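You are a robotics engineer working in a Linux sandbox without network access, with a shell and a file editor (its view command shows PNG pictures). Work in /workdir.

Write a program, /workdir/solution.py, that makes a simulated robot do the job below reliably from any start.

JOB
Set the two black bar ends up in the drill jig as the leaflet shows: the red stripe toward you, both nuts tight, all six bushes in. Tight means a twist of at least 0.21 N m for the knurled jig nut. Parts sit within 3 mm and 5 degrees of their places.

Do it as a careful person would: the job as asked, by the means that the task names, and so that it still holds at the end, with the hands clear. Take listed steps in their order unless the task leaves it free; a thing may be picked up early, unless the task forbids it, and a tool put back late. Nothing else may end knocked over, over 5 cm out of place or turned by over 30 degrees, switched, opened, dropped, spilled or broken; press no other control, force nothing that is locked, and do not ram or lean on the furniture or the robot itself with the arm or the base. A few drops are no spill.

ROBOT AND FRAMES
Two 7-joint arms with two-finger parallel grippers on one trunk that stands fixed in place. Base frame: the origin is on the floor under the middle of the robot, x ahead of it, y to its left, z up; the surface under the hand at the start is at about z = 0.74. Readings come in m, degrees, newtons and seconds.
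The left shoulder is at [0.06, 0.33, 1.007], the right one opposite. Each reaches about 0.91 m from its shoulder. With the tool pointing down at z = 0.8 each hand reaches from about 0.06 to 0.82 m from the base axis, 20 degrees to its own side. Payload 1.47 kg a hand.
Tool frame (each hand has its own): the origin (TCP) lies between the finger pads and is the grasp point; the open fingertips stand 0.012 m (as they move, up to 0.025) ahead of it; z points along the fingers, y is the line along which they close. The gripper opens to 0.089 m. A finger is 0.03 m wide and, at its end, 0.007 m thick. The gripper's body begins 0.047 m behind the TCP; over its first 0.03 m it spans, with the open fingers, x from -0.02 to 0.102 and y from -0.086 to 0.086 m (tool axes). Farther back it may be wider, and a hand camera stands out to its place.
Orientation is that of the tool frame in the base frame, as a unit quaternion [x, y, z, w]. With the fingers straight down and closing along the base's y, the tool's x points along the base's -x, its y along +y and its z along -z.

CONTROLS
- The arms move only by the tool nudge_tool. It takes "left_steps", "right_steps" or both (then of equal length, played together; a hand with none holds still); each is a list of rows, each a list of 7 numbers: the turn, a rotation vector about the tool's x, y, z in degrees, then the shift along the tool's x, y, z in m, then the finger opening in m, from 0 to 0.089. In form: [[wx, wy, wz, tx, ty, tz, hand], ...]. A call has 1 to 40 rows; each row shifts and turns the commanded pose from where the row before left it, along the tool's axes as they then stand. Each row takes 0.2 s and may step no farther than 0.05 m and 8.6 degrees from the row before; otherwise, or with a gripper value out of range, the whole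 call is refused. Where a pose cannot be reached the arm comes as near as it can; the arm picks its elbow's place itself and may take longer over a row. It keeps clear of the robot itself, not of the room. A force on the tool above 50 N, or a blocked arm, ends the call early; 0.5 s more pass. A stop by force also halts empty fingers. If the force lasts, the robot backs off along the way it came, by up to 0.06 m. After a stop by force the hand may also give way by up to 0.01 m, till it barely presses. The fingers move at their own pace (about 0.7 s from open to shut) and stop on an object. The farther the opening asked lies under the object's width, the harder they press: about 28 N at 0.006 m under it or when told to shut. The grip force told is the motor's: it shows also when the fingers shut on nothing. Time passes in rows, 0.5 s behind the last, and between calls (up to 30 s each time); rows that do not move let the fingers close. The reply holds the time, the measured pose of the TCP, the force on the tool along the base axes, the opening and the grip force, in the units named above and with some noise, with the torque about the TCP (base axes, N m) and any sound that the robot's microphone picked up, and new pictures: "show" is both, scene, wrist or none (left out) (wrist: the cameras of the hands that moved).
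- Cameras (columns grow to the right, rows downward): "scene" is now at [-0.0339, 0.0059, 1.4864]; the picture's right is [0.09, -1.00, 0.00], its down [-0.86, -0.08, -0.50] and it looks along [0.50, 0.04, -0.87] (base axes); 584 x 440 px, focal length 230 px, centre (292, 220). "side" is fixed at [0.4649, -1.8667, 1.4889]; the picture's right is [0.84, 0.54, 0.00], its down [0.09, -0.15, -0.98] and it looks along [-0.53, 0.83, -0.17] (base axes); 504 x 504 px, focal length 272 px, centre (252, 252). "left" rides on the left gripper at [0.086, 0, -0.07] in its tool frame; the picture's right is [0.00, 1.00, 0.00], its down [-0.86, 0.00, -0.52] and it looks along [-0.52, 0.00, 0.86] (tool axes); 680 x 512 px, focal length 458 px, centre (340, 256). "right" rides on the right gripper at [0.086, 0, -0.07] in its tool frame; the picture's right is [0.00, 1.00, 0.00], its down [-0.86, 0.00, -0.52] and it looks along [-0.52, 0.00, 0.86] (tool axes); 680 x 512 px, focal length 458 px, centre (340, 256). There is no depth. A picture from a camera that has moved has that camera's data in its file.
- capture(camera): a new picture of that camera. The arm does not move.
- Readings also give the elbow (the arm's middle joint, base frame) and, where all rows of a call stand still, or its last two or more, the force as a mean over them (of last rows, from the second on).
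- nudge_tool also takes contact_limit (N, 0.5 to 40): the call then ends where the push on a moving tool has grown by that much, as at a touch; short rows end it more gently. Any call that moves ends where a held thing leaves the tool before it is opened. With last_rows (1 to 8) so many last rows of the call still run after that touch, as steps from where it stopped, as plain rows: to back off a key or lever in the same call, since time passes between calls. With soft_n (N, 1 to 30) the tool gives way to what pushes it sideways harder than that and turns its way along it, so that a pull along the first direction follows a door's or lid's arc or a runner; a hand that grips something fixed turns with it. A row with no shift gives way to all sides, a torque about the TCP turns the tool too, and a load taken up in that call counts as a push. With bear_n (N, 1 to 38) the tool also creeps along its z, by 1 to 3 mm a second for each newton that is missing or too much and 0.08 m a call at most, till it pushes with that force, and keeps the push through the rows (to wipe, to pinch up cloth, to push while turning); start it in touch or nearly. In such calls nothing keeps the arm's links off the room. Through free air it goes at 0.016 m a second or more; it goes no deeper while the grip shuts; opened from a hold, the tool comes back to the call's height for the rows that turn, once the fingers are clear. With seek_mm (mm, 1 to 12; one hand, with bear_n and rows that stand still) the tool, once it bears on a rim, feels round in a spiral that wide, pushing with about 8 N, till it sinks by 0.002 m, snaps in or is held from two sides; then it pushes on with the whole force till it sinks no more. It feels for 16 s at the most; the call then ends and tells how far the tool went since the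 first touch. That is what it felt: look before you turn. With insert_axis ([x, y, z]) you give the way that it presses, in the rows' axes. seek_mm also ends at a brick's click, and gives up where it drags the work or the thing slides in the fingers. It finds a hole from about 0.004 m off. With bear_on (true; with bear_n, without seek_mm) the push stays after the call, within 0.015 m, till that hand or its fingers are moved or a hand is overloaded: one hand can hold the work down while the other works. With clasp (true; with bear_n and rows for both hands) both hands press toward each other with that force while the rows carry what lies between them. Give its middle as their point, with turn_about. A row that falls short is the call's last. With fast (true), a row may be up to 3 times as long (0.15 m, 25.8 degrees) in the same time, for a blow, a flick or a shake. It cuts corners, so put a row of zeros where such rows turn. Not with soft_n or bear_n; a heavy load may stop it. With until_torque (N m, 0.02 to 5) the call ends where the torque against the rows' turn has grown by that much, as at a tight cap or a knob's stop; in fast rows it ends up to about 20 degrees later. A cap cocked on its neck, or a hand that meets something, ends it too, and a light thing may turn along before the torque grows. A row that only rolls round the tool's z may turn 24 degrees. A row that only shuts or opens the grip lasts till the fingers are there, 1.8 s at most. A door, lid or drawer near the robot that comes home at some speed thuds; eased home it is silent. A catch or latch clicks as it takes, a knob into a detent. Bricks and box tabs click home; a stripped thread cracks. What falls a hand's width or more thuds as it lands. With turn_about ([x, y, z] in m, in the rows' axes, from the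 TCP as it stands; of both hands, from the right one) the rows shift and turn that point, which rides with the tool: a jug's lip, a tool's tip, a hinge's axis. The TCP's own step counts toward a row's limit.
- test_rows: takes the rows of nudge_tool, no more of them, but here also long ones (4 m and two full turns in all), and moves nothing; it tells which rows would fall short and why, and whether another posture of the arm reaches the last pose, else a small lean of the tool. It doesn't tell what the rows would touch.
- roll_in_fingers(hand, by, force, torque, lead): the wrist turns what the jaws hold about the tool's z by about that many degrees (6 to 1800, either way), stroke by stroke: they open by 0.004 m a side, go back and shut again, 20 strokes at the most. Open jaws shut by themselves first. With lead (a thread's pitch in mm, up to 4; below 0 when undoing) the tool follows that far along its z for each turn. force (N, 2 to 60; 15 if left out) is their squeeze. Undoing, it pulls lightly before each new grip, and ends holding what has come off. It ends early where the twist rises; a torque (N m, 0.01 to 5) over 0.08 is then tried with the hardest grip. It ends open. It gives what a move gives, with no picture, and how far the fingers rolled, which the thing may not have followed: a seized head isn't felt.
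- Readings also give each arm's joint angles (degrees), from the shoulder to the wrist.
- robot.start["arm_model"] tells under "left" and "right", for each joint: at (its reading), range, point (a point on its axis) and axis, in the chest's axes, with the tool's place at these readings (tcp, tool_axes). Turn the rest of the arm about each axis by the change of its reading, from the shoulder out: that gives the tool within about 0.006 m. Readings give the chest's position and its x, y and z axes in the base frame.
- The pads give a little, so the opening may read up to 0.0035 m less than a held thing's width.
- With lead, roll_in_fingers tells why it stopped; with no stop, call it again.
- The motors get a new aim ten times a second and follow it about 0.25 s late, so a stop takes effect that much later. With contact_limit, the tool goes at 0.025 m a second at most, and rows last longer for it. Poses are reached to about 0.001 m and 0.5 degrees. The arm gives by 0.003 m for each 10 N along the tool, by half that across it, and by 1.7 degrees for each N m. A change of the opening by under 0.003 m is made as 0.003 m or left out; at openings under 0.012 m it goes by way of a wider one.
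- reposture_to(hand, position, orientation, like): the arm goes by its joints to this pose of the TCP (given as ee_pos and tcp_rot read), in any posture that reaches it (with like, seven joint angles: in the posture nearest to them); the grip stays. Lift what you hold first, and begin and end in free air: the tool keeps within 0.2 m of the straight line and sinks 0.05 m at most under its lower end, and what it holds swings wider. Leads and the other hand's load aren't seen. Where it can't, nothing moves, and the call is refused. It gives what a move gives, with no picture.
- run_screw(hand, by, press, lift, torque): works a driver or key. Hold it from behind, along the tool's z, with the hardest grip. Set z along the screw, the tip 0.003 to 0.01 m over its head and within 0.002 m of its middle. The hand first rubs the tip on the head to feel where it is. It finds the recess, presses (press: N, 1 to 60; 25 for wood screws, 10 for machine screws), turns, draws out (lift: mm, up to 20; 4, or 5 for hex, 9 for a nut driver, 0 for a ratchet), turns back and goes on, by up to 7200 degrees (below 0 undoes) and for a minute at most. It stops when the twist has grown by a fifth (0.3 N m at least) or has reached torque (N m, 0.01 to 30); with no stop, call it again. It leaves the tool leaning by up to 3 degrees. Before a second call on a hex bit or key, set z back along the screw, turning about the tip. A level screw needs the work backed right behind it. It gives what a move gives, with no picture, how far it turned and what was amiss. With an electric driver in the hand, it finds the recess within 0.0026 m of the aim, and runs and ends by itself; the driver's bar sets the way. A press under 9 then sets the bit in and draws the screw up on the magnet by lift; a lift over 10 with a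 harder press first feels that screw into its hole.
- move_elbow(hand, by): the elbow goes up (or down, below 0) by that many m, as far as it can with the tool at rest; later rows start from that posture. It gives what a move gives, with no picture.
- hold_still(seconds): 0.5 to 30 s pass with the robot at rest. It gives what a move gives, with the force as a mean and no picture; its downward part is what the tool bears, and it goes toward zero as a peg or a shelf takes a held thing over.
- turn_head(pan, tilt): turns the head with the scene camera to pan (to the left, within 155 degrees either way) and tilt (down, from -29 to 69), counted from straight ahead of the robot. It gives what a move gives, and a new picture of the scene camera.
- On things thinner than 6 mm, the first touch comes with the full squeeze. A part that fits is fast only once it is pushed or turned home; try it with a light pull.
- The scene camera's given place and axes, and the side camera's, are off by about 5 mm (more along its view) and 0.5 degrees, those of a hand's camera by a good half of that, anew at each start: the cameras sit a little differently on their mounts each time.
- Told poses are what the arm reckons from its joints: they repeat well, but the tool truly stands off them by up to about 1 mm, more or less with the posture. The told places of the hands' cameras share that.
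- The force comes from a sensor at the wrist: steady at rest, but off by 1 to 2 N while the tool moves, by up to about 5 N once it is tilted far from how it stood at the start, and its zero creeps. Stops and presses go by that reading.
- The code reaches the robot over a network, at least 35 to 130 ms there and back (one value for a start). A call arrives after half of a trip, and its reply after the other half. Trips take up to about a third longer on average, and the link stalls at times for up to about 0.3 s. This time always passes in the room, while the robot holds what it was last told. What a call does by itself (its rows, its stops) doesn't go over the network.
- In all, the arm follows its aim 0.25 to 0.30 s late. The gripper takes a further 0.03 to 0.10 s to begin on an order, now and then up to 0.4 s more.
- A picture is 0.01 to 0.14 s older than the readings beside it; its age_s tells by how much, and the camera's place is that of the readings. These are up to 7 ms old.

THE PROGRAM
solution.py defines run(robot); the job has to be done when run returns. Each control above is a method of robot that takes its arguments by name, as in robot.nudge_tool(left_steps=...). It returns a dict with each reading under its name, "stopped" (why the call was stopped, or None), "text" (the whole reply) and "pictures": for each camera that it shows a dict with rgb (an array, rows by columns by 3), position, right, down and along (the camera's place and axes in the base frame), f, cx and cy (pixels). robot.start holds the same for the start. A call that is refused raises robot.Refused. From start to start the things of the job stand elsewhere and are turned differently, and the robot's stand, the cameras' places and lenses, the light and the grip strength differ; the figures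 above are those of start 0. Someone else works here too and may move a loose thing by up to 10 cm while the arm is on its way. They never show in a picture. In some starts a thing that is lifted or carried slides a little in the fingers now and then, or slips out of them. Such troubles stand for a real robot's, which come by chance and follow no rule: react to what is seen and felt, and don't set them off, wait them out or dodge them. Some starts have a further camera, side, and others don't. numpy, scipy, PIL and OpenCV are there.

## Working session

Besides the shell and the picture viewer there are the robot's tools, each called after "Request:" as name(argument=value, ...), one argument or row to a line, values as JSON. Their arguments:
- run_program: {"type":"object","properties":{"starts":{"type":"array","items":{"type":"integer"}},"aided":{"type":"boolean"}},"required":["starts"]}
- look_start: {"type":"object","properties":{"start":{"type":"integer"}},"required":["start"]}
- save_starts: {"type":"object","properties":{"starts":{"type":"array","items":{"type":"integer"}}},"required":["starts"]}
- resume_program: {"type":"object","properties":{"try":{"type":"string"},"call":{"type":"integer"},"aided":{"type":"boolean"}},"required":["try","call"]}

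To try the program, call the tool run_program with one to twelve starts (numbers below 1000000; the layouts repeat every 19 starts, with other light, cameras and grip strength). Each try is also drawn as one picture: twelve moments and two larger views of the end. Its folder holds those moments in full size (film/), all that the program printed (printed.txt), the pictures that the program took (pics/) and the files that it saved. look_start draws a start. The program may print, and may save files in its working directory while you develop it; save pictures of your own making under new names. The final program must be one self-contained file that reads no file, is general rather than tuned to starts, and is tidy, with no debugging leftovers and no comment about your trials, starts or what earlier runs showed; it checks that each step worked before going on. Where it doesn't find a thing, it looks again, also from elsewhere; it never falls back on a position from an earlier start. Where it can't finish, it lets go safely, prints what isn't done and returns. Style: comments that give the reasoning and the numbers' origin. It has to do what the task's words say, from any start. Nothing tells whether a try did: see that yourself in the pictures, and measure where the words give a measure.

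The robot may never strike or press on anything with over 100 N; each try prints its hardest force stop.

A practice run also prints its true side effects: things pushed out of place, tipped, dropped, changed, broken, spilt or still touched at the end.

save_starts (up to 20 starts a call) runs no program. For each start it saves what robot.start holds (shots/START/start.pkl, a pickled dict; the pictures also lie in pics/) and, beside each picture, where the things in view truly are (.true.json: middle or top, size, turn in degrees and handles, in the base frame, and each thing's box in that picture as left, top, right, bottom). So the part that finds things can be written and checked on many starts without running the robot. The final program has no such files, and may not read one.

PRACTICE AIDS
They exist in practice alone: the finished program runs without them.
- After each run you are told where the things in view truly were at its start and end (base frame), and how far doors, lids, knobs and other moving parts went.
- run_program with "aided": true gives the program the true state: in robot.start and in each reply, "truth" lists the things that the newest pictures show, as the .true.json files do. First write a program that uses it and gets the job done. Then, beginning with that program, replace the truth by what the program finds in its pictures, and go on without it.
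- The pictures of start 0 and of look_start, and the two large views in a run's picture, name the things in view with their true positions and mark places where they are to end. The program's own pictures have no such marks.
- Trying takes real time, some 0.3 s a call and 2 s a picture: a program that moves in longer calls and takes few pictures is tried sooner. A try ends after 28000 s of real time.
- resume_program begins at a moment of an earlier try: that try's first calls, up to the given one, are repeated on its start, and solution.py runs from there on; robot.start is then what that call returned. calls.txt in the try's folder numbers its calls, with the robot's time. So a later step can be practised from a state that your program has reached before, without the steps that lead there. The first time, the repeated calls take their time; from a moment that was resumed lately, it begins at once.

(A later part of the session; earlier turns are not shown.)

```bash
cd /workdir && cat src/p4* src/p5*
```

```text
# ------------------------------------------------------------------- fitting

def visible_edges(view, thing, others):
    """The points of a thing's edges that the picture shows, and the edges' directions."""
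    points, tangents = thing.shape.edges(apply(inverse(thing.frame), view.eye))
    points, tangents = apply(thing.frame, points), tangents @ thing.frame[:3, :3].T
    seen = view.inside(view.project(points)[0])
    points, tangents = points[seen], tangents[seen]
    # Edges just beside something nearer would be mixed up with its outline.
    nearer = points + 3 * MM * unit(view.eye - points)
    seen = ~view.fingers.hides(points, view.eye, 0.5 * MM)
    for other in others:
        if other is not thing:
            seen &= ~other.hides(nearer, view.eye, 0.7 * MM)
    return points[seen], tangents[seen]


def match_edges(view, points, tangents, reach):
    """Looks across each edge, reach pixels to either side, for a step in colour.

    Gives the direction across, how far off the step lies, and whether there is one.
    """
    pixels = view.project(points)[0]
    along = unit(view.project(points + 0.1 * MM * tangents)[0] - pixels)
    across = along[:, ::-1] * (-1, 1)
    steps = np.arange(-reach - 1, reach + 1.01, 0.5)
    profile = 0
    for aside in (-1, 0, 1):
        line = ((pixels + aside * along)[:, None] + across[:, None] * steps[:, None]).astype(np.float32)
        profile += cv2.remap(view.rgb, line[..., 0], line[..., 1], cv2.INTER_CUBIC,
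                             borderMode=cv2.BORDER_REPLICATE) / 3
    slope = np.linalg.norm(profile[:, 2:] - profile[:, :-2], axis=2)
    before, here, after, steps = slope[:, :-2], slope[:, 1:-1], slope[:, 2:], steps[2:-2]
    # The pictures' grain gives slopes of up to 3 grey levels a pixel.
    peaks = (here >= before) & (here >= after) & (here > 3)
    best = np.where(peaks, np.sqrt(here) * np.exp(-(steps / reach) ** 2), 0).argmax(1)
    before, here, after = (values[np.arange(len(best)), best] for values in (before, here, after))
    offset = steps[best] + 0.25 * (before - after) / np.minimum(before - 2 * here + after, -1e-6)
    return across, np.clip(offset, -reach, reach), peaks.any(1)


def twist(amounts):
    """A pose from a shift and a rotation vector."""
    out = shifted(np.eye(4), amounts[:3])
    out[:3, :3] = Rotation.from_rotvec(amounts[3:]).as_matrix()
    return out


def fit(thing, views, slack, others=(), pivot=None, reach=6, calibrate=False):
    """Moves a thing till its edges lie on those in the pictures; gives the share that do.

    slack tells how far off it may be along and about the axes of pivot (its
    own, if none is given), in mm and degrees.  With calibrate the mount of
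    the pictures' camera is fitted too: it is off by some 3 mm and 0.3 degrees.
    """
    first, pivot = thing.frame, thing.frame if pivot is None else pivot
    units = np.repeat([MM, np.radians(1)], 3)
    spread = np.maximum(np.concatenate([slack * units, np.repeat([3, 0.3], 3) * units * calibrate]), 1e-9)
    camera, mount = views[0].camera, views[0].camera.mount
    amounts, share = np.zeros(12), 0.0
    for width in np.maximum(np.round(reach * 0.7 ** np.arange(8)), 2):
        rates, offsets, count = [], [], 0
        for view in views:
            points, tangents = visible_edges(view, thing, others)
            if len(points) == 0:
                continue
            across, offset, found = match_edges(view, points, tangents, width)
            pixels, depth = view.project(points)
            inward = -(across * (pixels - view.centre)).sum(1, keepdims=True)
            pull = (np.hstack([across * view.focal, inward]) / depth[:, None]) @ view.frame[:3, :3].T
            rate = [sign * part @ frame[:3, :3]
                    for sign, frame in ((1, pivot @ twist(amounts[:6])), (-1, view.frame))
                    for part in (pull, np.cross(points - frame[:3, 3], pull))]
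            rates.append(np.hstack(rate)[found] * spread)
            offsets.append(offset[found])
            count += len(points)
        if count < 12:
            return 0.0
        rates, offsets = np.vstack(rates), np.concatenate(offsets)
        step = np.zeros(12)
        for _ in range(4):              # least squares that give way to stray matches
            weights = 1 / (1 + ((offsets - rates @ step) / (width / 4)) ** 2)
            step = np.linalg.solve((rates.T * weights) @ rates + np.eye(12),
                                   (rates.T * weights) @ offsets - amounts / spread)
        amounts += step * spread
        share = np.sum(np.abs(offsets - rates @ step) < 0.8) / count
        thing.frame = pivot @ twist(amounts[:6]) @ inverse(pivot) @ first
        if calibrate:
            camera.mount = mount @ twist(amounts[6:])
    return share


def refit(thing, starts, views, slack, others, **options):
    """Like fit, from each of several poses in turn, till one fits well; keeps the best."""
    best = (-1.0, None)
    for start in starts:
        thing.frame = start
        share = fit(thing, views, slack, others, **options)
        if share > best[0] + 0.03:
            best = share, thing.frame
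        if share > 0.8:
            break
    share, thing.frame = best
    return share


def search(shape, colour, stances, views, known, area):
    """Places in an area of the map where a shape's outline fits a patch of colour, the best first.

    stances are poses that it may have, at any place but all at one height.  The
    pictures are laid on the map at that height; what known things cover there
    counts neither for nor against.
    """
    middles = [apply(stance, (shape.corners.min(0) + shape.corners.max(0)) / 2) for stance in stances]
    z = middles[0][2]
    half = int(np.linalg.norm(np.ptp(shape.corners, axis=0)) / 2 / CELL) + 12
    free = [view.clear & ~view.covered(known, 2, lowest(shape, stances[0])) for view in views]
    seen = np.array([view.on_map(mask, z) for view, mask in zip(views, free)])
    hits = np.array([view.on_map(mask & view.mask(colour), z) for view, mask in zip(views, free)])
    evidence = np.pad(2 * hits - seen, ((0, 0), (half, half), (half, half)))
    least = 0.3 * ConvexHull(apply(stances[0], shape.corners)[:, :2]).volume / CELL ** 2
    places = []
    for blob in blobs((hits.max(0) > 0.5) & area, least):
        left, top, width, height = cv2.boundingRect(blob.astype(np.uint8))
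        centre = MAP[blob].mean(0) + UP * z
        shown = seen[:, blob].mean(1)
        best = (0.0, None)
        for stance, middle in zip(stances, middles):
            scores = np.zeros((height, width))
            for index in np.flatnonzero(shown > 0.1):
                eye = views[index].eye - centre
                outline = np.zeros((2 * half + 1,) * 2, np.uint8)
                for corners, _ in shape.solids:
                    rays = apply(stance, corners) - middle - eye
                    cells = (eye - rays * eye[2] / rays[:, 2:])[:, 1::-1] / CELL + half
                    cv2.fillConvexPoly(outline, cv2.convexHull((cells * 16).round().astype(np.int32)), 1, shift=4)
                inside, around = grow(outline, -1), grow(outline, 3) > outline
                pattern = (inside / inside.sum() - around / around.sum()).astype(np.float32)
                window = evidence[index, top:top + height + 2 * half, left:left + width + 2 * half]
                scores += cv2.matchTemplate(window, pattern, cv2.TM_CCORR) / 2 / max(shown.sum(), 1)
            if scores.max() > best[0]:
                row, column = np.unravel_index(scores.argmax(), scores.shape)
                best = scores.max(), shifted(stance, MAP[top + row, left + column] - middle * (1, 1, 0))
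        places.append(best)
    return [frame for score, frame in sorted(places, key=lambda place: -place[0]) if score > 0.25]


def agreement(thing, colour, views, known):
    """The share of a colour within a thing's outline, less its share just outside."""
    counts, others = np.zeros((2, 2)), [other for other in known if other is not thing]
    for view in views:
        outline = view.covered([thing])
        free = view.clear & ~view.covered(others, 2, lowest(thing.shape, thing.frame))
        mask = view.mask(colour)
        for row, region in enumerate((grow(outline, -1) & free, grow(outline, 6) & ~grow(outline, 2) & free)):
            counts[row] += np.sum(mask & region), np.sum(region)
    inside, around = counts[:, 0] / np.maximum(counts[:, 1], 30)
    return inside - around
# ---------------------------------------------------------------- the robot

OPEN = 0.089
OVER_ALL = JIG_TOP + (STUD_TOP + 8) * MM    # nothing on the bench but the leaflets is as tall


class Room:
    """What the arms have to keep off: the wall on the left, and the leaflets."""

    def __init__(self, views):
        # The wall stands 20 mm beyond the bench's left edge.
        bench = blobs(grow(grow(chart(views, "bench", BENCH), -2), 2), 1)[0]
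        self.edge = np.percentile(np.where(bench, MAP[..., 1], -1).max(1)[bench.any(1)], 90)
        self.wall = self.edge + 20 * MM
        self.leaflets = cKDTree(np.zeros((0, 3)))
        self.area = None

    def survey(self, views):
        """Finds the part of the bench where things may lie, and the leaflets behind it."""
        bench = blobs(grow(grow(chart(views, "bench", BENCH), -2), 2), 1)[0]
        # In places the floor before the bench has its colour, too.
        front = np.percentile(np.where(bench, MAP[..., 0], 9).min(0)[bench.any(0)], 65)
        top = chart(views, "any", BENCH) & (MAP[..., 0] > front) & (MAP[..., 1] < self.edge - 0.005)
        # The leaflets are all that is over 60 mm wide behind the jig.
        jig = MAP[blobs(chart(views, "green", JIG_TOP), 1)[0]].mean(0)
        covered = top & ~bench & (MAP[..., 0] > jig[0] + 0.085)
        wide = covered & grow(cv2.morphologyEx(covered.astype(np.uint8), cv2.MORPH_OPEN, np.ones((31, 31))), 6)
        self.area = grow(top & ~np.maximum.accumulate(wide), -7)
        # They are 265 mm tall and lean back by 20 degrees.
        columns = np.flatnonzero(wide.any(0))[::2]
        foot = MAP[wide.argmax(0)[columns], columns] + UP * BENCH
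        slope = np.outer(np.arange(0, 0.27, 0.005), (np.tan(np.radians(20)), 0, 1))
        self.leaflets = cKDTree((foot[:, None] + slope).reshape(-1, 3))

    def gaps(self, centres, radii):
        """How far balls are from the wall and the leaflets."""
        near = self.leaflets.query(centres, distance_upper_bound=0.15)[0]
        return np.minimum(self.wall - centres[..., 1], near) - radii


class Hand:
    """One arm with its gripper and camera.  The two hands share the newest readings."""

    def __init__(self, robot, name, readings):
        self.robot, self.name, self.readings = robot, name, readings
        self.arm, self.camera = Arm(robot.start, name), Camera()
        self.side = 1 if name == "left" else -1
        self.opening = OPEN             # as last asked for
        self.aim = self.tool            # the pose last asked for; rows start from there
        self.part = self.grip = None    # what it holds, and how
        self.room = self.other = None
        self.at_work = True             # if not, plans count on the other arm's making way
        # Out of the other arm's way: the left hand goes up, since the wall is beside it.
        self.berth = tool_pose(0.30, 0.30, 1.3, 180) if name == "left" else tool_pose(0.30, -0.42, 1.15, 60)
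        self.parked = self.arm.postures([self.berth])[0][:, 0]

    def read(self, what):
        return np.array(self.readings[f"{self.name}_{what}"])

    @property
    def tool(self):
        out = shifted(np.eye(4), self.read("ee_pos"))
        out[:3, :3] = Rotation.from_quat(self.read("tcp_rot")).as_matrix()
        return out

    frame = tool                        # as the base of what it holds

    @property
    def angles(self):
        return np.radians(self.read("joint angles"))

    def call(self, control, **arguments):
        reply = getattr(self.robot, control)(**arguments)
        self.readings.update(reply)
        if self.part and not self.grip.fits(self.read("width")):
            part = self.part
            self.let_go(None)
            self.aim = self.tool
            raise Lost(f"the {part} has left the fingers")
        return reply

    def let_go(self, base):
        """Notes that what it held now rests on base."""
        self.part.pass_to(base)
        self.part = self.grip = None

    def nudge(self, rows, **options):
        rows = [[float(value) for value in (*row, self.opening)] for row in rows]
        return self.call("nudge_tool", **{f"{self.name}_steps": rows}, **options)

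    def rows_to(self, goal, step):
        turn, shift = turn_between(self.aim, goal), goal[:3, 3] - self.aim[:3, 3]
        count = int(np.clip(np.ceil(max(np.linalg.norm(shift) / step, np.linalg.norm(turn) / 8)), 1, 40))
        turned = Rotation.from_rotvec(np.outer(np.arange(count) / count, turn), degrees=True)
        return [(*turn / count, *shift / count @ self.aim[:3, :3] @ axes) for axes in turned.as_matrix()]

    def move(self, goal, step=0.025):
        """Goes straight to a pose through free air, by so much a row."""
        rows, self.aim = self.rows_to(goal, step), goal
        stopped = self.nudge(rows)["stopped"]
        if stopped:
            self.aim = self.tool
            raise Trouble(f"the {self.name} hand was stopped: {stopped}")

    def feel(self, goal, step, force):
        """Goes straight toward a pose till it meets so many N; tells whether it did."""
        way = unit(goal[:3, 3] - self.aim[:3, 3])
        rows, self.aim = self.rows_to(goal, step), goal
        touched = self.nudge(rows, contact_limit=force)["stopped"] is not None
        if touched:                     # the aim stays on its line, as far along as the tool got
            self.aim = shifted(goal, way * (way @ (self.tool[:3, 3] - goal[:3, 3])))
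        return touched

    def settle(self, goal):
        """Goes to a pose, and takes out some of the up to 1 mm that the arm misses it by."""
        self.move(goal, 3 * MM)
        for _ in range(3):
            miss = (self.tool[:3, 3] - goal[:3, 3]) * (1, 1, 0)
            if np.linalg.norm(miss) < 0.45 * MM:
                return
            self.aim = shifted(self.aim, 0.6 * miss)
            self.move(goal)

    def set_fingers(self, opening):
        self.opening = float(np.clip(opening, 0, OPEN))
        self.nudge(np.zeros((2, 6)))
        return float(self.read("width"))

    def view(self, reply):
        return View(reply["pictures"][self.name], self.camera, self.tool, float(self.read("width")))

    def look(self):
        """Takes a picture once the arm has come to rest."""
        return self.view(self.nudge(np.zeros((1, 6)), show="wrist"))

    # Longer ways are gone by the joints, since only so the elbow's place can be chosen.

    def balls(self, angles, opening=None):
        carried = hand_balls(opening or self.read("width"))
        if self.part:
            corners = apply(self.part.place, self.part.shape.corners)
            carried = np.vstack([carried, np.pad(corners, ((0, 0), (0, 1)))])
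        return self.arm.balls(angles, carried)

    def gaps(self, angles, opening=None):
        """For each posture, how far the arm is from the room and the other arm, and its lowest point."""
        centres, radii = self.balls(angles, opening)
        others, their_radii = self.other.balls(self.other.angles[None] if self.at_work else self.other.parked)
        apart = np.linalg.norm(centres[:, :, None] - others[0], axis=3) - their_radii
        gaps = np.minimum(self.room.gaps(centres, radii), apart.min(2) - radii - 0.02)
        return gaps, (centres[..., 2] - radii).min(1)

    def rate(self, goals, opening=None):
        """The postures [goal, swivel] for the goals, and their costs (infinite: of no use)."""
        angles, good = self.arm.postures(goals)
        gaps = self.gaps(angles[good], opening)[0]
        limits = self.arm.limits
        spare = np.minimum(angles[good] - limits[:, 0], limits[:, 1] - angles[good]).min(1)
        # The elbow (the first eight balls) may end 25 mm from where it is meant to.
        cramped = np.exp(-gaps.min(1) / 0.015) + np.exp(-gaps[:, 1:8].min(1) / 0.04)
        costs = np.full(good.shape, np.inf)
        costs[good] = np.where(gaps.min(1) < 0, np.inf, 4 * cramped + 4 * np.exp(-spare / 0.2)
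                               + 0.5 * np.abs(angles[good][:, 2]))
        return angles, costs

    def passable(self, stops):
        """Whether the way through some postures keeps 15 mm off everything, or as far as its ends do."""
        stops = [self.angles, *stops]
        gaps, heights = self.gaps(np.vstack([np.linspace(a, b, 25) for a, b in zip(stops, stops[1:])]))
        gaps = gaps.min(1)
        return gaps.min() > min(0.017, gaps[0], gaps[-1]) - 0.002 and heights.min() > min(OVER_ALL, heights[0] - MM)

    def travel(self, goal, *later):
        """Goes to a pose, in a posture that also suits the poses that are to follow."""
        angles, costs = self.rate([goal, *later])
        costs = costs.max(0) + 0.2 * np.abs(angles[0] - self.angles)[:, :6].sum(1)
        ends = [angles[0, i] for i in np.argsort(costs)[:3] if np.isfinite(costs[i])]
        hubs, hub_costs = self.rate([tool_pose(0.38, self.side * 0.17, 1.05)])
        hubs = hubs[0, np.isfinite(hub_costs[0])]
        for end in ends:
            detours = [[np.append(hub[:6], roll), end] for hub in hubs
                       for roll in ((self.angles[6] + end[6]) / 2, self.angles[6], end[6])]
            for stops in [[end]] + detours:
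                if self.passable(stops) and all(self._reposture(stop) for stop in stops):
                    return
        raise OutOfReach(f"the {self.name} arm finds no clear way to {goal[:3, 3].round(3)}")

    def _reposture(self, angles):
        goal = self.arm.forward(angles[None])[0][0]
        try:
            stopped = self.call("reposture_to", hand=self.name, position=goal[:3, 3].tolist(),
                                orientation=Rotation.from_matrix(goal[:3, :3]).as_quat().tolist(),
                                like=np.degrees(angles).tolist())["stopped"]
        except self.robot.Refused:
            return False
        finally:
            self.aim = goal if distance(goal, self.tool) < 2 * MM else self.tool
        if stopped:
            raise Trouble(f"the {self.name} arm was stopped on its way: {stopped}")
        return True

    def park(self):
        self.travel(self.berth)
        self.at_work, self.other.at_work = False, True
```

```bash
cd /workdir && cat src/p6* src/p7*
```

```text
# ----------------------------------------------------------------- the parts

@dataclass
class Grip:
    """A way to hold a part."""
    width: float            # between the pads
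    tool: np.ndarray        # the tool, in the part's frame
    pinch: np.ndarray       # the middle of the contact, in the tool's frame
    cost: float

    @property
    def wide(self):
        """The opening on the way there and back: 3.5 mm to spare on either side."""
        return self.width + 7 * MM

    @property
    def shut(self):
        """The opening that gives the full squeeze."""
        return self.width - 7 * MM

    def fits(self, opening):
        """Whether the part is between the pads, which give by up to 3.5 mm."""
        return -4.5 * MM < opening - self.width < 1.5 * MM

    def suits(self, frame):
        """Whether, on a part so placed, the hand is off the bench and its fingers are about level."""
        tool = frame @ self.tool
        return abs(tool[2, 1]) < 0.35 and lowest(hand_shape(self.wide), tool) > BENCH + 0.3 * MM


ASIDE = 5               # the cost of a grip that serves only to set a part down elsewhere
ROUND = 15              # a round part is tried from every 15 degrees


def pinch(width, z, yaw=0, x=0, y=0, lean=0, off=0, depth=5, cost=0):
    """A grip on a point of a part, which lies depth behind the fingertips and off from their middle (mm)."""
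    contact = pose(off * MM, 0, tip_length(width * MM) - depth * MM)
    return Grip(width * MM, tool_pose(x * MM, y * MM, z * MM, yaw, lean) @ inverse(contact), contact, cost)


@dataclass(eq=False)
class Kind:
    name: str
    shape: Shape
    colour: str
    repeats: int                # it is the same after every so many degrees about its z
    grips: list
    depth: float                # mm from where it enters its seat to where it is let go,
    stop: float = 0.0           # and from there to where it is home
    rests: tuple = ((0, 0),)    # pitch and roll when it stands as it should, and when it has fallen over
    tumbles: tuple = ()         # width, z and yaw of the grips by which it is stood up again

    @cached_property
    def turns(self):
        return [pose(yaw=yaw) for yaw in range(0, 360, self.repeats)]

    @cached_property
    def leant_grips(self):
        """Taken with the hand leant one way and set down with it leant the other, a part is turned over."""
        grips = [pinch(width, z, yaw, lean=lean, off=side * off, depth=4, cost=ASIDE + off / 4)
                 for width, z, yaw in self.tumbles for lean in range(5, 360, 10)
                 for off in (2, 5, 8, 11) for side in (1, -1)]
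        return [grip for grip in grips
                if hand_shape(grip.width + 2 * MM).outside(apply(inverse(grip.tool), self.shape.skin)).min() > 0]

    def stances(self, rest, z, step):
        """Its poses in one of its ways to rest at the height z, with the yaw in steps."""
        tilt = pose(pitch=rest[0], roll=rest[1])
        span = self.repeats if upright(tilt) else 360
        return [pose(z=z - lowest(self.shape, tilt), yaw=yaw) @ tilt for yaw in range(0, span, step)]


def bush(name, radius, bore, colour):
    """A bush looks round, but its pin goes into the plate only within 15 degrees of every quarter turn.

    The pads hold it 8 mm off their middle, which keeps them clear of its neighbour.
    """
    return Kind(name, bush_shape(radius, bore), colour, 90,
                [pinch(2 * radius, 18, yaw, off=-8) for yaw in range(0, 90, 15)], 11,
                rests=((0, 0), (90, 0), (180, 0)), tumbles=((2 * radius, 19.5, 0),))


# On its side a spigot rests on its collar and its post's end.
SPIGOT = Kind("spigot", spigot_shape(), "metal", ROUND, [pinch(22, 35)], 16,
              rests=((0, 0), (101.3, 0), (180, 0)), tumbles=((22, 40, 0),))
# In its pocket a saddle can be held only by its ends: beside it stands a stud.
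SADDLE = Kind("saddle", saddle_shape(), "metal", 180, [pinch(30, 16, 90), pinch(44, 21, cost=ASIDE)], 8,
              rests=((0, 0), (90, 0), (0, 90), (180, 0)), tumbles=((44, 17, 0), (44, 11, 0), (30, 14, 90)))
# Held by the ring, a bar end is put on the spigot most exactly.
BAR = Kind("bar end", bar_shape(), "black", 360,
           [grip for yaw in (0, 180) for grip in (pinch(32.6, 11, yaw), pinch(22, 10, yaw, x=60, cost=ASIDE))], 22,
           rests=((1.3, 0),))
SLEEVE = Kind("sleeve", ring_shape(0, 35, 10, 5), "red", ROUND, [pinch(20, 27)], STUD_TOP,
              rests=((0, 0), (90, 0)), tumbles=((20, 25, 0),))
PLATE = Kind("bridge plate", plate_shape(), "metal", 360,
             [pinch(56, 8, yaw, y=y, cost=abs(y) / 10) for y in range(-30, 31, 10) for yaw in (90, -90)], STUD_TOP - 35)
# A washer is so thin that the fingertips reach past it where they can; it then drops the last 2 mm.
WASHER = Kind("washer", ring_shape(0, 5, 11.5, 5), "metal", ROUND, [pinch(23, 4), pinch(23, 5.6, cost=2)],
              STUD_TOP - 49, stop=2)
# A nut slides down its stud to where the thread begins.
NUT = Kind("nut", nut_shape(), "black", ROUND, [pinch(29.5, 11)], STUD_TOP - 60, stop=8,
           rests=((0, 0), (90, 0), (180, 0)), tumbles=((29.5, 14, 0), (29.5, 8, 0)))
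BUSHES = SMALL, MIDDLE, LARGE = (bush("small bush", 6, 2.7, "metal"), bush("middle bush", 7, 3.7, "black"),
                                 bush("large bush", 8, 4.7, "brass"))

# What stands in the parts block: how far from its middle, either way, and how high over its top (mm).
IN_BLOCK = {SPIGOT: (150, -15), WASHER: (205, 9), SMALL: (100, -10), MIDDLE: (60, -10), LARGE: (20, -10)}


@dataclass(eq=False)
class Step:
    """Putting a part in its seat (in the jig's frame, or for a bush in the plate's), or tightening it there."""
    kind: Kind
    seat: np.ndarray
    tighten: bool = False

    def __str__(self):
        side = {-1: "right ", 0: "", 1: "left "}[np.sign(self.seat[1, 3])]
        return f"{'tighten' if self.tighten else 'put in'} the {side}{self.kind.name}"


def pair(kind, x, y, z, yaw=0):
    return [Step(kind, pose(x * MM, side * y * MM, z * MM, yaw)) for side in (1, -1)]


# In the leaflet's order (mm).  The first nut is gone over again, in case the second one has eased it.
# The small bushes lie farthest from the stripe; all fit 45 degrees off the way they stand in the block.
NUTS = pair(NUT, POCKET_X, STUD_Y, 52)
STEPS = [*pair(SPIGOT, HOLE_X, LANE_Y, -16), *pair(SADDLE, POCKET_X, LANE_Y, -8), *pair(BAR, HOLE_X, LANE_Y, 10.3),
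         *pair(SLEEVE, POCKET_X, STUD_Y, 0), Step(PLATE, pose(POCKET_X * MM, 0, 35 * MM)),
         *pair(WASHER, POCKET_X, STUD_Y, 47), *NUTS, *[Step(NUT, NUTS[i].seat, tighten=True) for i in (0, 1, 0)],
         *pair(SMALL, 18, LANE_Y, 1, 45), *pair(MIDDLE, 0, LANE_Y, 1, 45), *pair(LARGE, -18, LANE_Y, 1, 45)]


class Part(Thing):
    def __init__(self, kind, frame, base=None, askew=0):
        super().__init__(kind.shape, frame, base)
        self.kind = kind
        self.askew = askew          # by how many degrees it may be tilted otherwise than is thought

    def __str__(self):
        return self.kind.name

    def fit(self, views, across, yaw, known, **options):
        """Fits it where it rests, from so many mm and degrees off; gives the share of its edges met."""
        slack = (across, across, 0.5 + self.askew / 3, self.askew, self.askew, yaw)
        return fit(self, views, slack, known, pivot=pose(*self.frame[:3, 3]), **options)


def find(kind, views, known, grounds, fallen=False):
    """The best match for a kind of part among what isn't known yet, or None.

    grounds are heights, each with an area of the map.  The share of edges met times the
    agreement in colour is 0.4 to 1 for a true part, and 0.25 at most for what only resembles one.
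    """
    best = (0.3, None)
    for (z, area), rest in product(grounds, kind.rests if fallen else kind.rests[:1]):
        for frame in search(kind.shape, kind.colour, kind.stances(rest, z, 4), views, known, area)[:4]:
            part = Part(kind, frame, askew=3 * fallen)
            if kind is PLATE:           # only the stripe tells its front from its back
                part.frame = max((frame, frame @ pose(yaw=180)),
                                 key=lambda turned: agreement(Thing(STRIPE, turned), "red", views, []))
            score = part.fit(views, 3, 4, known) * agreement(part, kind.colour, views, known)
            if score > best[0]:
                best = score, part
    return best[1]


def colour_met(part, frames, views):
    """For each of some poses of a part, how much of its colour the pictures show at its top."""
    core = part.shape.skin[part.shape.skin[:, 2] > part.shape.corners[:, 2].max() - 8 * MM] * (0.8, 0.8, 1)
    scores = np.zeros(len(frames))
    for view in views:
        pixels = view.project(np.array([apply(frame, core) for frame in frames]))[0].astype(np.float32)
        mask = view.mask(part.kind.colour).astype(np.float32)
        scores += cv2.remap(mask, pixels[..., 0], pixels[..., 1], cv2.INTER_LINEAR).mean(1)
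    return scores


def strays(views, known, area):
    """Points in whatever else stands on the bench (nothing there is over 75 mm tall)."""
    plain = [view.mask("bench") & ~view.mask("beech") for view in views]
    other = [grow(grow(view.clear & ~bench & ~view.covered(known, 4), -3), 3) for view, bench in zip(views, plain)]
    points, standing = [], area
    for z in BENCH + np.arange(2, 76, 4) * MM:
        standing = standing & np.any([view.on_map(mask, z) > 0.5 for view, mask in zip(views, other)], axis=0)
        standing &= np.all([view.on_map(grow(grow(mask, -4), 4), z) < 0.5 for view, mask in zip(views, plain)], axis=0)
        points.append(MAP[standing] + UP * z)
    return np.vstack(points)
# --------------------------------------------------------- knowing the bench

CARRY = 0.91            # the TCP's height on the way: the longest part then clears the studs by 20 mm


class Bench:
    """The two hands, and all that they have found on the bench."""

    def __init__(self, robot):
        readings = dict(robot.start)
        self.left, self.right = self.hands = [Hand(robot, name, readings) for name in HANDS]
        self.start_views = [hand.view(robot.start) for hand in self.hands]
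        self.room = Room(self.start_views)
        for hand, other in zip(self.hands, self.hands[::-1]):
            hand.room, hand.other = self.room, other
        self.hand = self.left           # the one at work; the other is parked
        self.jig = self.block = None
        self.jig_by = {}                # where each arm reckons the jig to be
        self.todo = list(STEPS)
        self.parts = []                 # those that are still to go in
        self.seated = []
        self.strays = np.zeros((0, 3))
        self.vacant = None              # the area in which nothing else stood at first

    @property
    def known(self):
        return [thing for thing in (self.jig, self.block, *self.parts, *self.seated) if thing]

    @property
    def plate(self):
        """The bridge plate, once it is on the jig."""
        return next((part for part in self.seated if part.kind is PLATE), None)

    def survey(self, attempt, fallen):
        """Looks over the bench and finds what is on it.  fallen is a kind of part that may lie anyhow."""
        self.change_to(self.left)
        views = self.overview(attempt)
        if self.left not in self.jig_by:
            self.room.survey(views + self.start_views)
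            stances = [pose(z=JIG_TOP, yaw=yaw) for yaw in range(-20, 21, 2)]
            self.jig = Thing(JIG, self.locate("jig", JIG, "green", stances, views, []))
            self.calibrate()
        self.parts = [part for part in self.parts if part.base not in (None, self.block)]
        self.find_block(views)
        for kind in sorted((PLATE, BAR, SLEEVE, SADDLE, NUT, *IN_BLOCK), key=lambda kind: kind is fallen):
            for _ in range(self.missing(kind)):
                part = (self.find_fallen(kind, views) if kind is fallen
                        else find(kind, views, self.known, [(BENCH, self.room.area)]))
                if part:
                    self.parts.append(part)
        self.strays = strays(views, self.known, self.room.area)
        if self.vacant is None:
            taken = cKDTree(self.strays[:, :2]).query(MAP[..., :2], distance_upper_bound=3 * MM)[0] < 1
            self.vacant = self.room.area & ~taken

    def overview(self, attempt):
        """Four pictures from 0.4 m up, two looking left and two right, show the whole work.

        What they have missed may show from farther ahead or farther back.
        """
        self.left.set_fingers(OPEN)
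        spots = ((self.room.wall - 0.2, 90), (0.08, 90), (-0.05, -90), (0.2, -90))
        rows = (0.47, *((), (), (0.6,), (0.33,))[attempt % 4])
        return self.views_from([tool_pose(x, y, 1.08, yaw, lean=10) for x in rows for y, yaw in spots])

    def views_from(self, tools):
        """Pictures from those of some poses that the hand can get to."""
        views = []
        for tool in tools:
            with suppress(OutOfReach):
                self.hand.travel(tool)
                views.append(self.hand.look())
        return views

    def locate(self, name, shape, colour, stances, views, known):
        frames = search(shape, colour, stances, views, known, self.room.area)
        if not frames:
            raise Trouble(f"the {name} isn't to be seen")
        return frames[0]

    def change_to(self, hand):
        if hand.other.at_work:
            hand.other.park()
        self.hand = hand
        if hand in self.jig_by:
            self.jig.frame = self.jig_by[hand]
        elif self.jig_by:
            self.calibrate()

    def calibrate(self):
        """Learns how a camera sits on its hand, from four pictures of the jig with only the wrist turned."""
        hand = self.hand
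        away = self.jig.frame[:2, 3] - hand.arm.shoulder[:2]
        spot = hand.arm.shoulder[:2] + unit(away) * min(np.linalg.norm(away), 0.64)
        yaw = np.degrees(np.arctan2(away[1], away[0]))      # there the wrist would be at its stop
        views = self.views_from([tool_pose(*spot, 0.94, yaw + turn) for turn in (45, 135, 225, 315)])
        if len(views) < 3 or fit(self.jig, views, (10, 10, 0, 0, 0, 2), self.known, reach=14, calibrate=True) < 0.5:
            raise Trouble(f"the {hand.name} camera doesn't show the jig as it should be")
        self.jig_by[hand] = self.jig.frame

    def find_block(self, views):
        """Finds the parts block, and what stands in it."""
        stances = [pose(z=BLOCK_TOP, yaw=yaw) for yaw in range(-20, 21)]
        block = self.block = Thing(BLOCK, self.locate("parts block", BLOCK, "beech", stances, views, [self.jig]))
        parts = [Part(kind, block.frame @ pose(0, side * y * MM, z * MM), block)
                 for kind, (y, z) in IN_BLOCK.items() for side in (1, -1)]
        fit(block, views, (3, 0, 0.5, 0, 0, 2), self.known + parts, reach=10)
        # The washers hide its ends, so the colours of what stands in it tell its place lengthwise.
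        shifts = np.arange(-40, 41)
        frames = [block.frame @ pose(y=y * MM) for y in shifts]
        scores = np.array([colour_met(part, [frame @ part.place for frame in frames], views) for part in parts])
        best = np.argmax(scores.sum(0) - 0.01 * np.abs(shifts))
        block.frame = frames[best]
        for index in np.argsort(-scores[:, best]):
            # A full place scores 0.7 or more, an empty one 0.
            if scores[index, best] > 0.35 and self.missing(parts[index].kind):
                self.parts.append(parts[index])

    def find_fallen(self, kind, views):
        """Finds a part in any of its ways to lie, on the bench or on a thing, and looks at it from close by."""
        grounds = [(BENCH, self.room.area if self.vacant is None else self.vacant)]
        for thing, top in ((self.jig, 0), (self.block, 0), (self.plate, 12 * MM)):
            if thing:
                z = thing.frame[2, 3] + top
                cells = apply(inverse(thing.frame), MAP.reshape(-1, 3) + UP * z)
                grounds.append((z, thing.shape.outside(cells).reshape(MAP.shape[:2]) < 3 * MM))
        part = find(kind, views, self.known, grounds, fallen=True)
        if part is None:
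            return None
        middle = part.skin.mean(0) * (1, 1, 0)
        close = self.views_from([shifted(tool_pose(0, 0, 0.88, yaw), middle) for yaw in (45, 165, 285)])
        near = np.linalg.norm(MAP - middle, axis=2) < 0.12
        return find(kind, close or views, self.known, [(z, area & near) for z, area in grounds], fallen=True)

    def missing(self, kind):
        wanted = sum(step.kind is kind and not step.tighten for step in self.todo)
        return wanted - sum(part.kind is kind for part in self.parts)

    # Choosing how to take hold

    def obstacles(self, part, around, reach=0.26):
        """Points on everything but a part, as far round a place as the hand reaches."""
        points = np.vstack([self.strays] + [thing.skin for thing in self.known if thing is not part])
        return points[np.linalg.norm(points[:, :2] - around[:2, 3], axis=1) < reach]

    def best_turn(self, hand, part, frame, grip):
        """Of the like poses of a part at a place, the one in which a grip suits a hand best; and the cost."""
        frames = [frame @ turn for turn in part.kind.turns if grip.suits(frame @ turn)]
        points, shape = self.obstacles(part, frame), hand_shape(grip.wide)
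        gaps = np.array([shape.gap(apply(inverse(turned @ grip.tool), points)) for turned in frames])
        frames, gaps = np.array(frames)[gaps > 0.5 * MM], gaps[gaps > 0.5 * MM]
        if len(frames) == 0:
            return np.inf, None
        tools = list(frames @ grip.tool)
        angles, costs = hand.rate(tools + [at_height(tool, CARRY) for tool in tools], grip.wide)
        costs = costs.reshape(2, len(tools), -1).max(0) + 0.1 * np.abs(angles[:len(tools), :, 6] - hand.angles[6])
        costs = costs.min(1) + 6 * np.exp(-gaps / (3 * MM))
        return costs.min(), frames[costs.argmin()]

    def holds(self, part, source, target, aside=False):
        """The ways to take a part that may do for a target too, the best first: cost, hand, grip and like pose."""
        kind, holds = part.kind, []
        for grip in kind.grips if upright(source) and upright(target) else kind.leant_grips:
            if (aside or grip.cost < ASIDE) and all(any(grip.suits(frame @ turn) for turn in kind.turns)
                                                    for frame in (source, target)):
                for hand in self.hands:
                    cost, frame = self.best_turn(hand, part, source, grip)
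                    # A change of hands takes time, and the right one has farther to reach.
                    cost += grip.cost + 3 * (hand is not self.hand) + (hand is self.right)
                    if np.isfinite(cost):
                        holds.append((cost, hand, grip, frame))
        return sorted(holds, key=lambda hold: hold[0])

    def choose(self, part, holds, target):
        """The hand, grip and like pose of the hold that is best with a target, or None."""
        best = (np.inf, None)
        for cost, hand, grip, frame in holds:
            if cost < best[0]:
                cost += self.best_turn(hand, part, target, grip)[0]
            if cost < best[0]:
                best = cost, (hand, grip, frame)
        return best[1]

    def plan(self, part, source, target, aside=False):
        return self.choose(part, self.holds(part, source, target, aside), target)

    def free_spots(self, part, rest):
        """Forty poses for a part on the bench: the roomiest, and of those the nearest to the jig, first."""
        ghosts = [apply(self.jig.frame @ step.seat, BAR.shape.skin) for step in STEPS if step.kind is BAR]
        taken = cKDTree(np.vstack([self.obstacles(part, self.jig.frame, 1), *ghosts,
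                                   MAP[grow(self.room.area, 16) & ~grow(self.room.area, 15)]])[:, :2])
        cells = MAP[::10, ::10][self.room.area[::10, ::10]]
        spots = []
        for stance in part.kind.stances(rest, BENCH, 45):
            outline = apply(stance, part.shape.skin[::len(part.shape.skin) // 60])
            room = taken.query((cells[:, None] + outline)[..., :2])[0].min(1)
            costs = 0.1 * np.linalg.norm(cells[:, :2] - self.jig.frame[:2, 3], axis=1) - np.minimum(room, 0.05)
            costs[room < 0.01] = np.inf
            while np.isfinite(costs.min()):
                cell = cells[costs.argmin()]
                spots.append((costs.min(), shifted(stance, cell)))
                costs[np.linalg.norm(cells - cell, axis=1) < 0.05] = np.inf
        return [frame for _, frame in sorted(spots, key=lambda spot: spot[0])[:40]]
```

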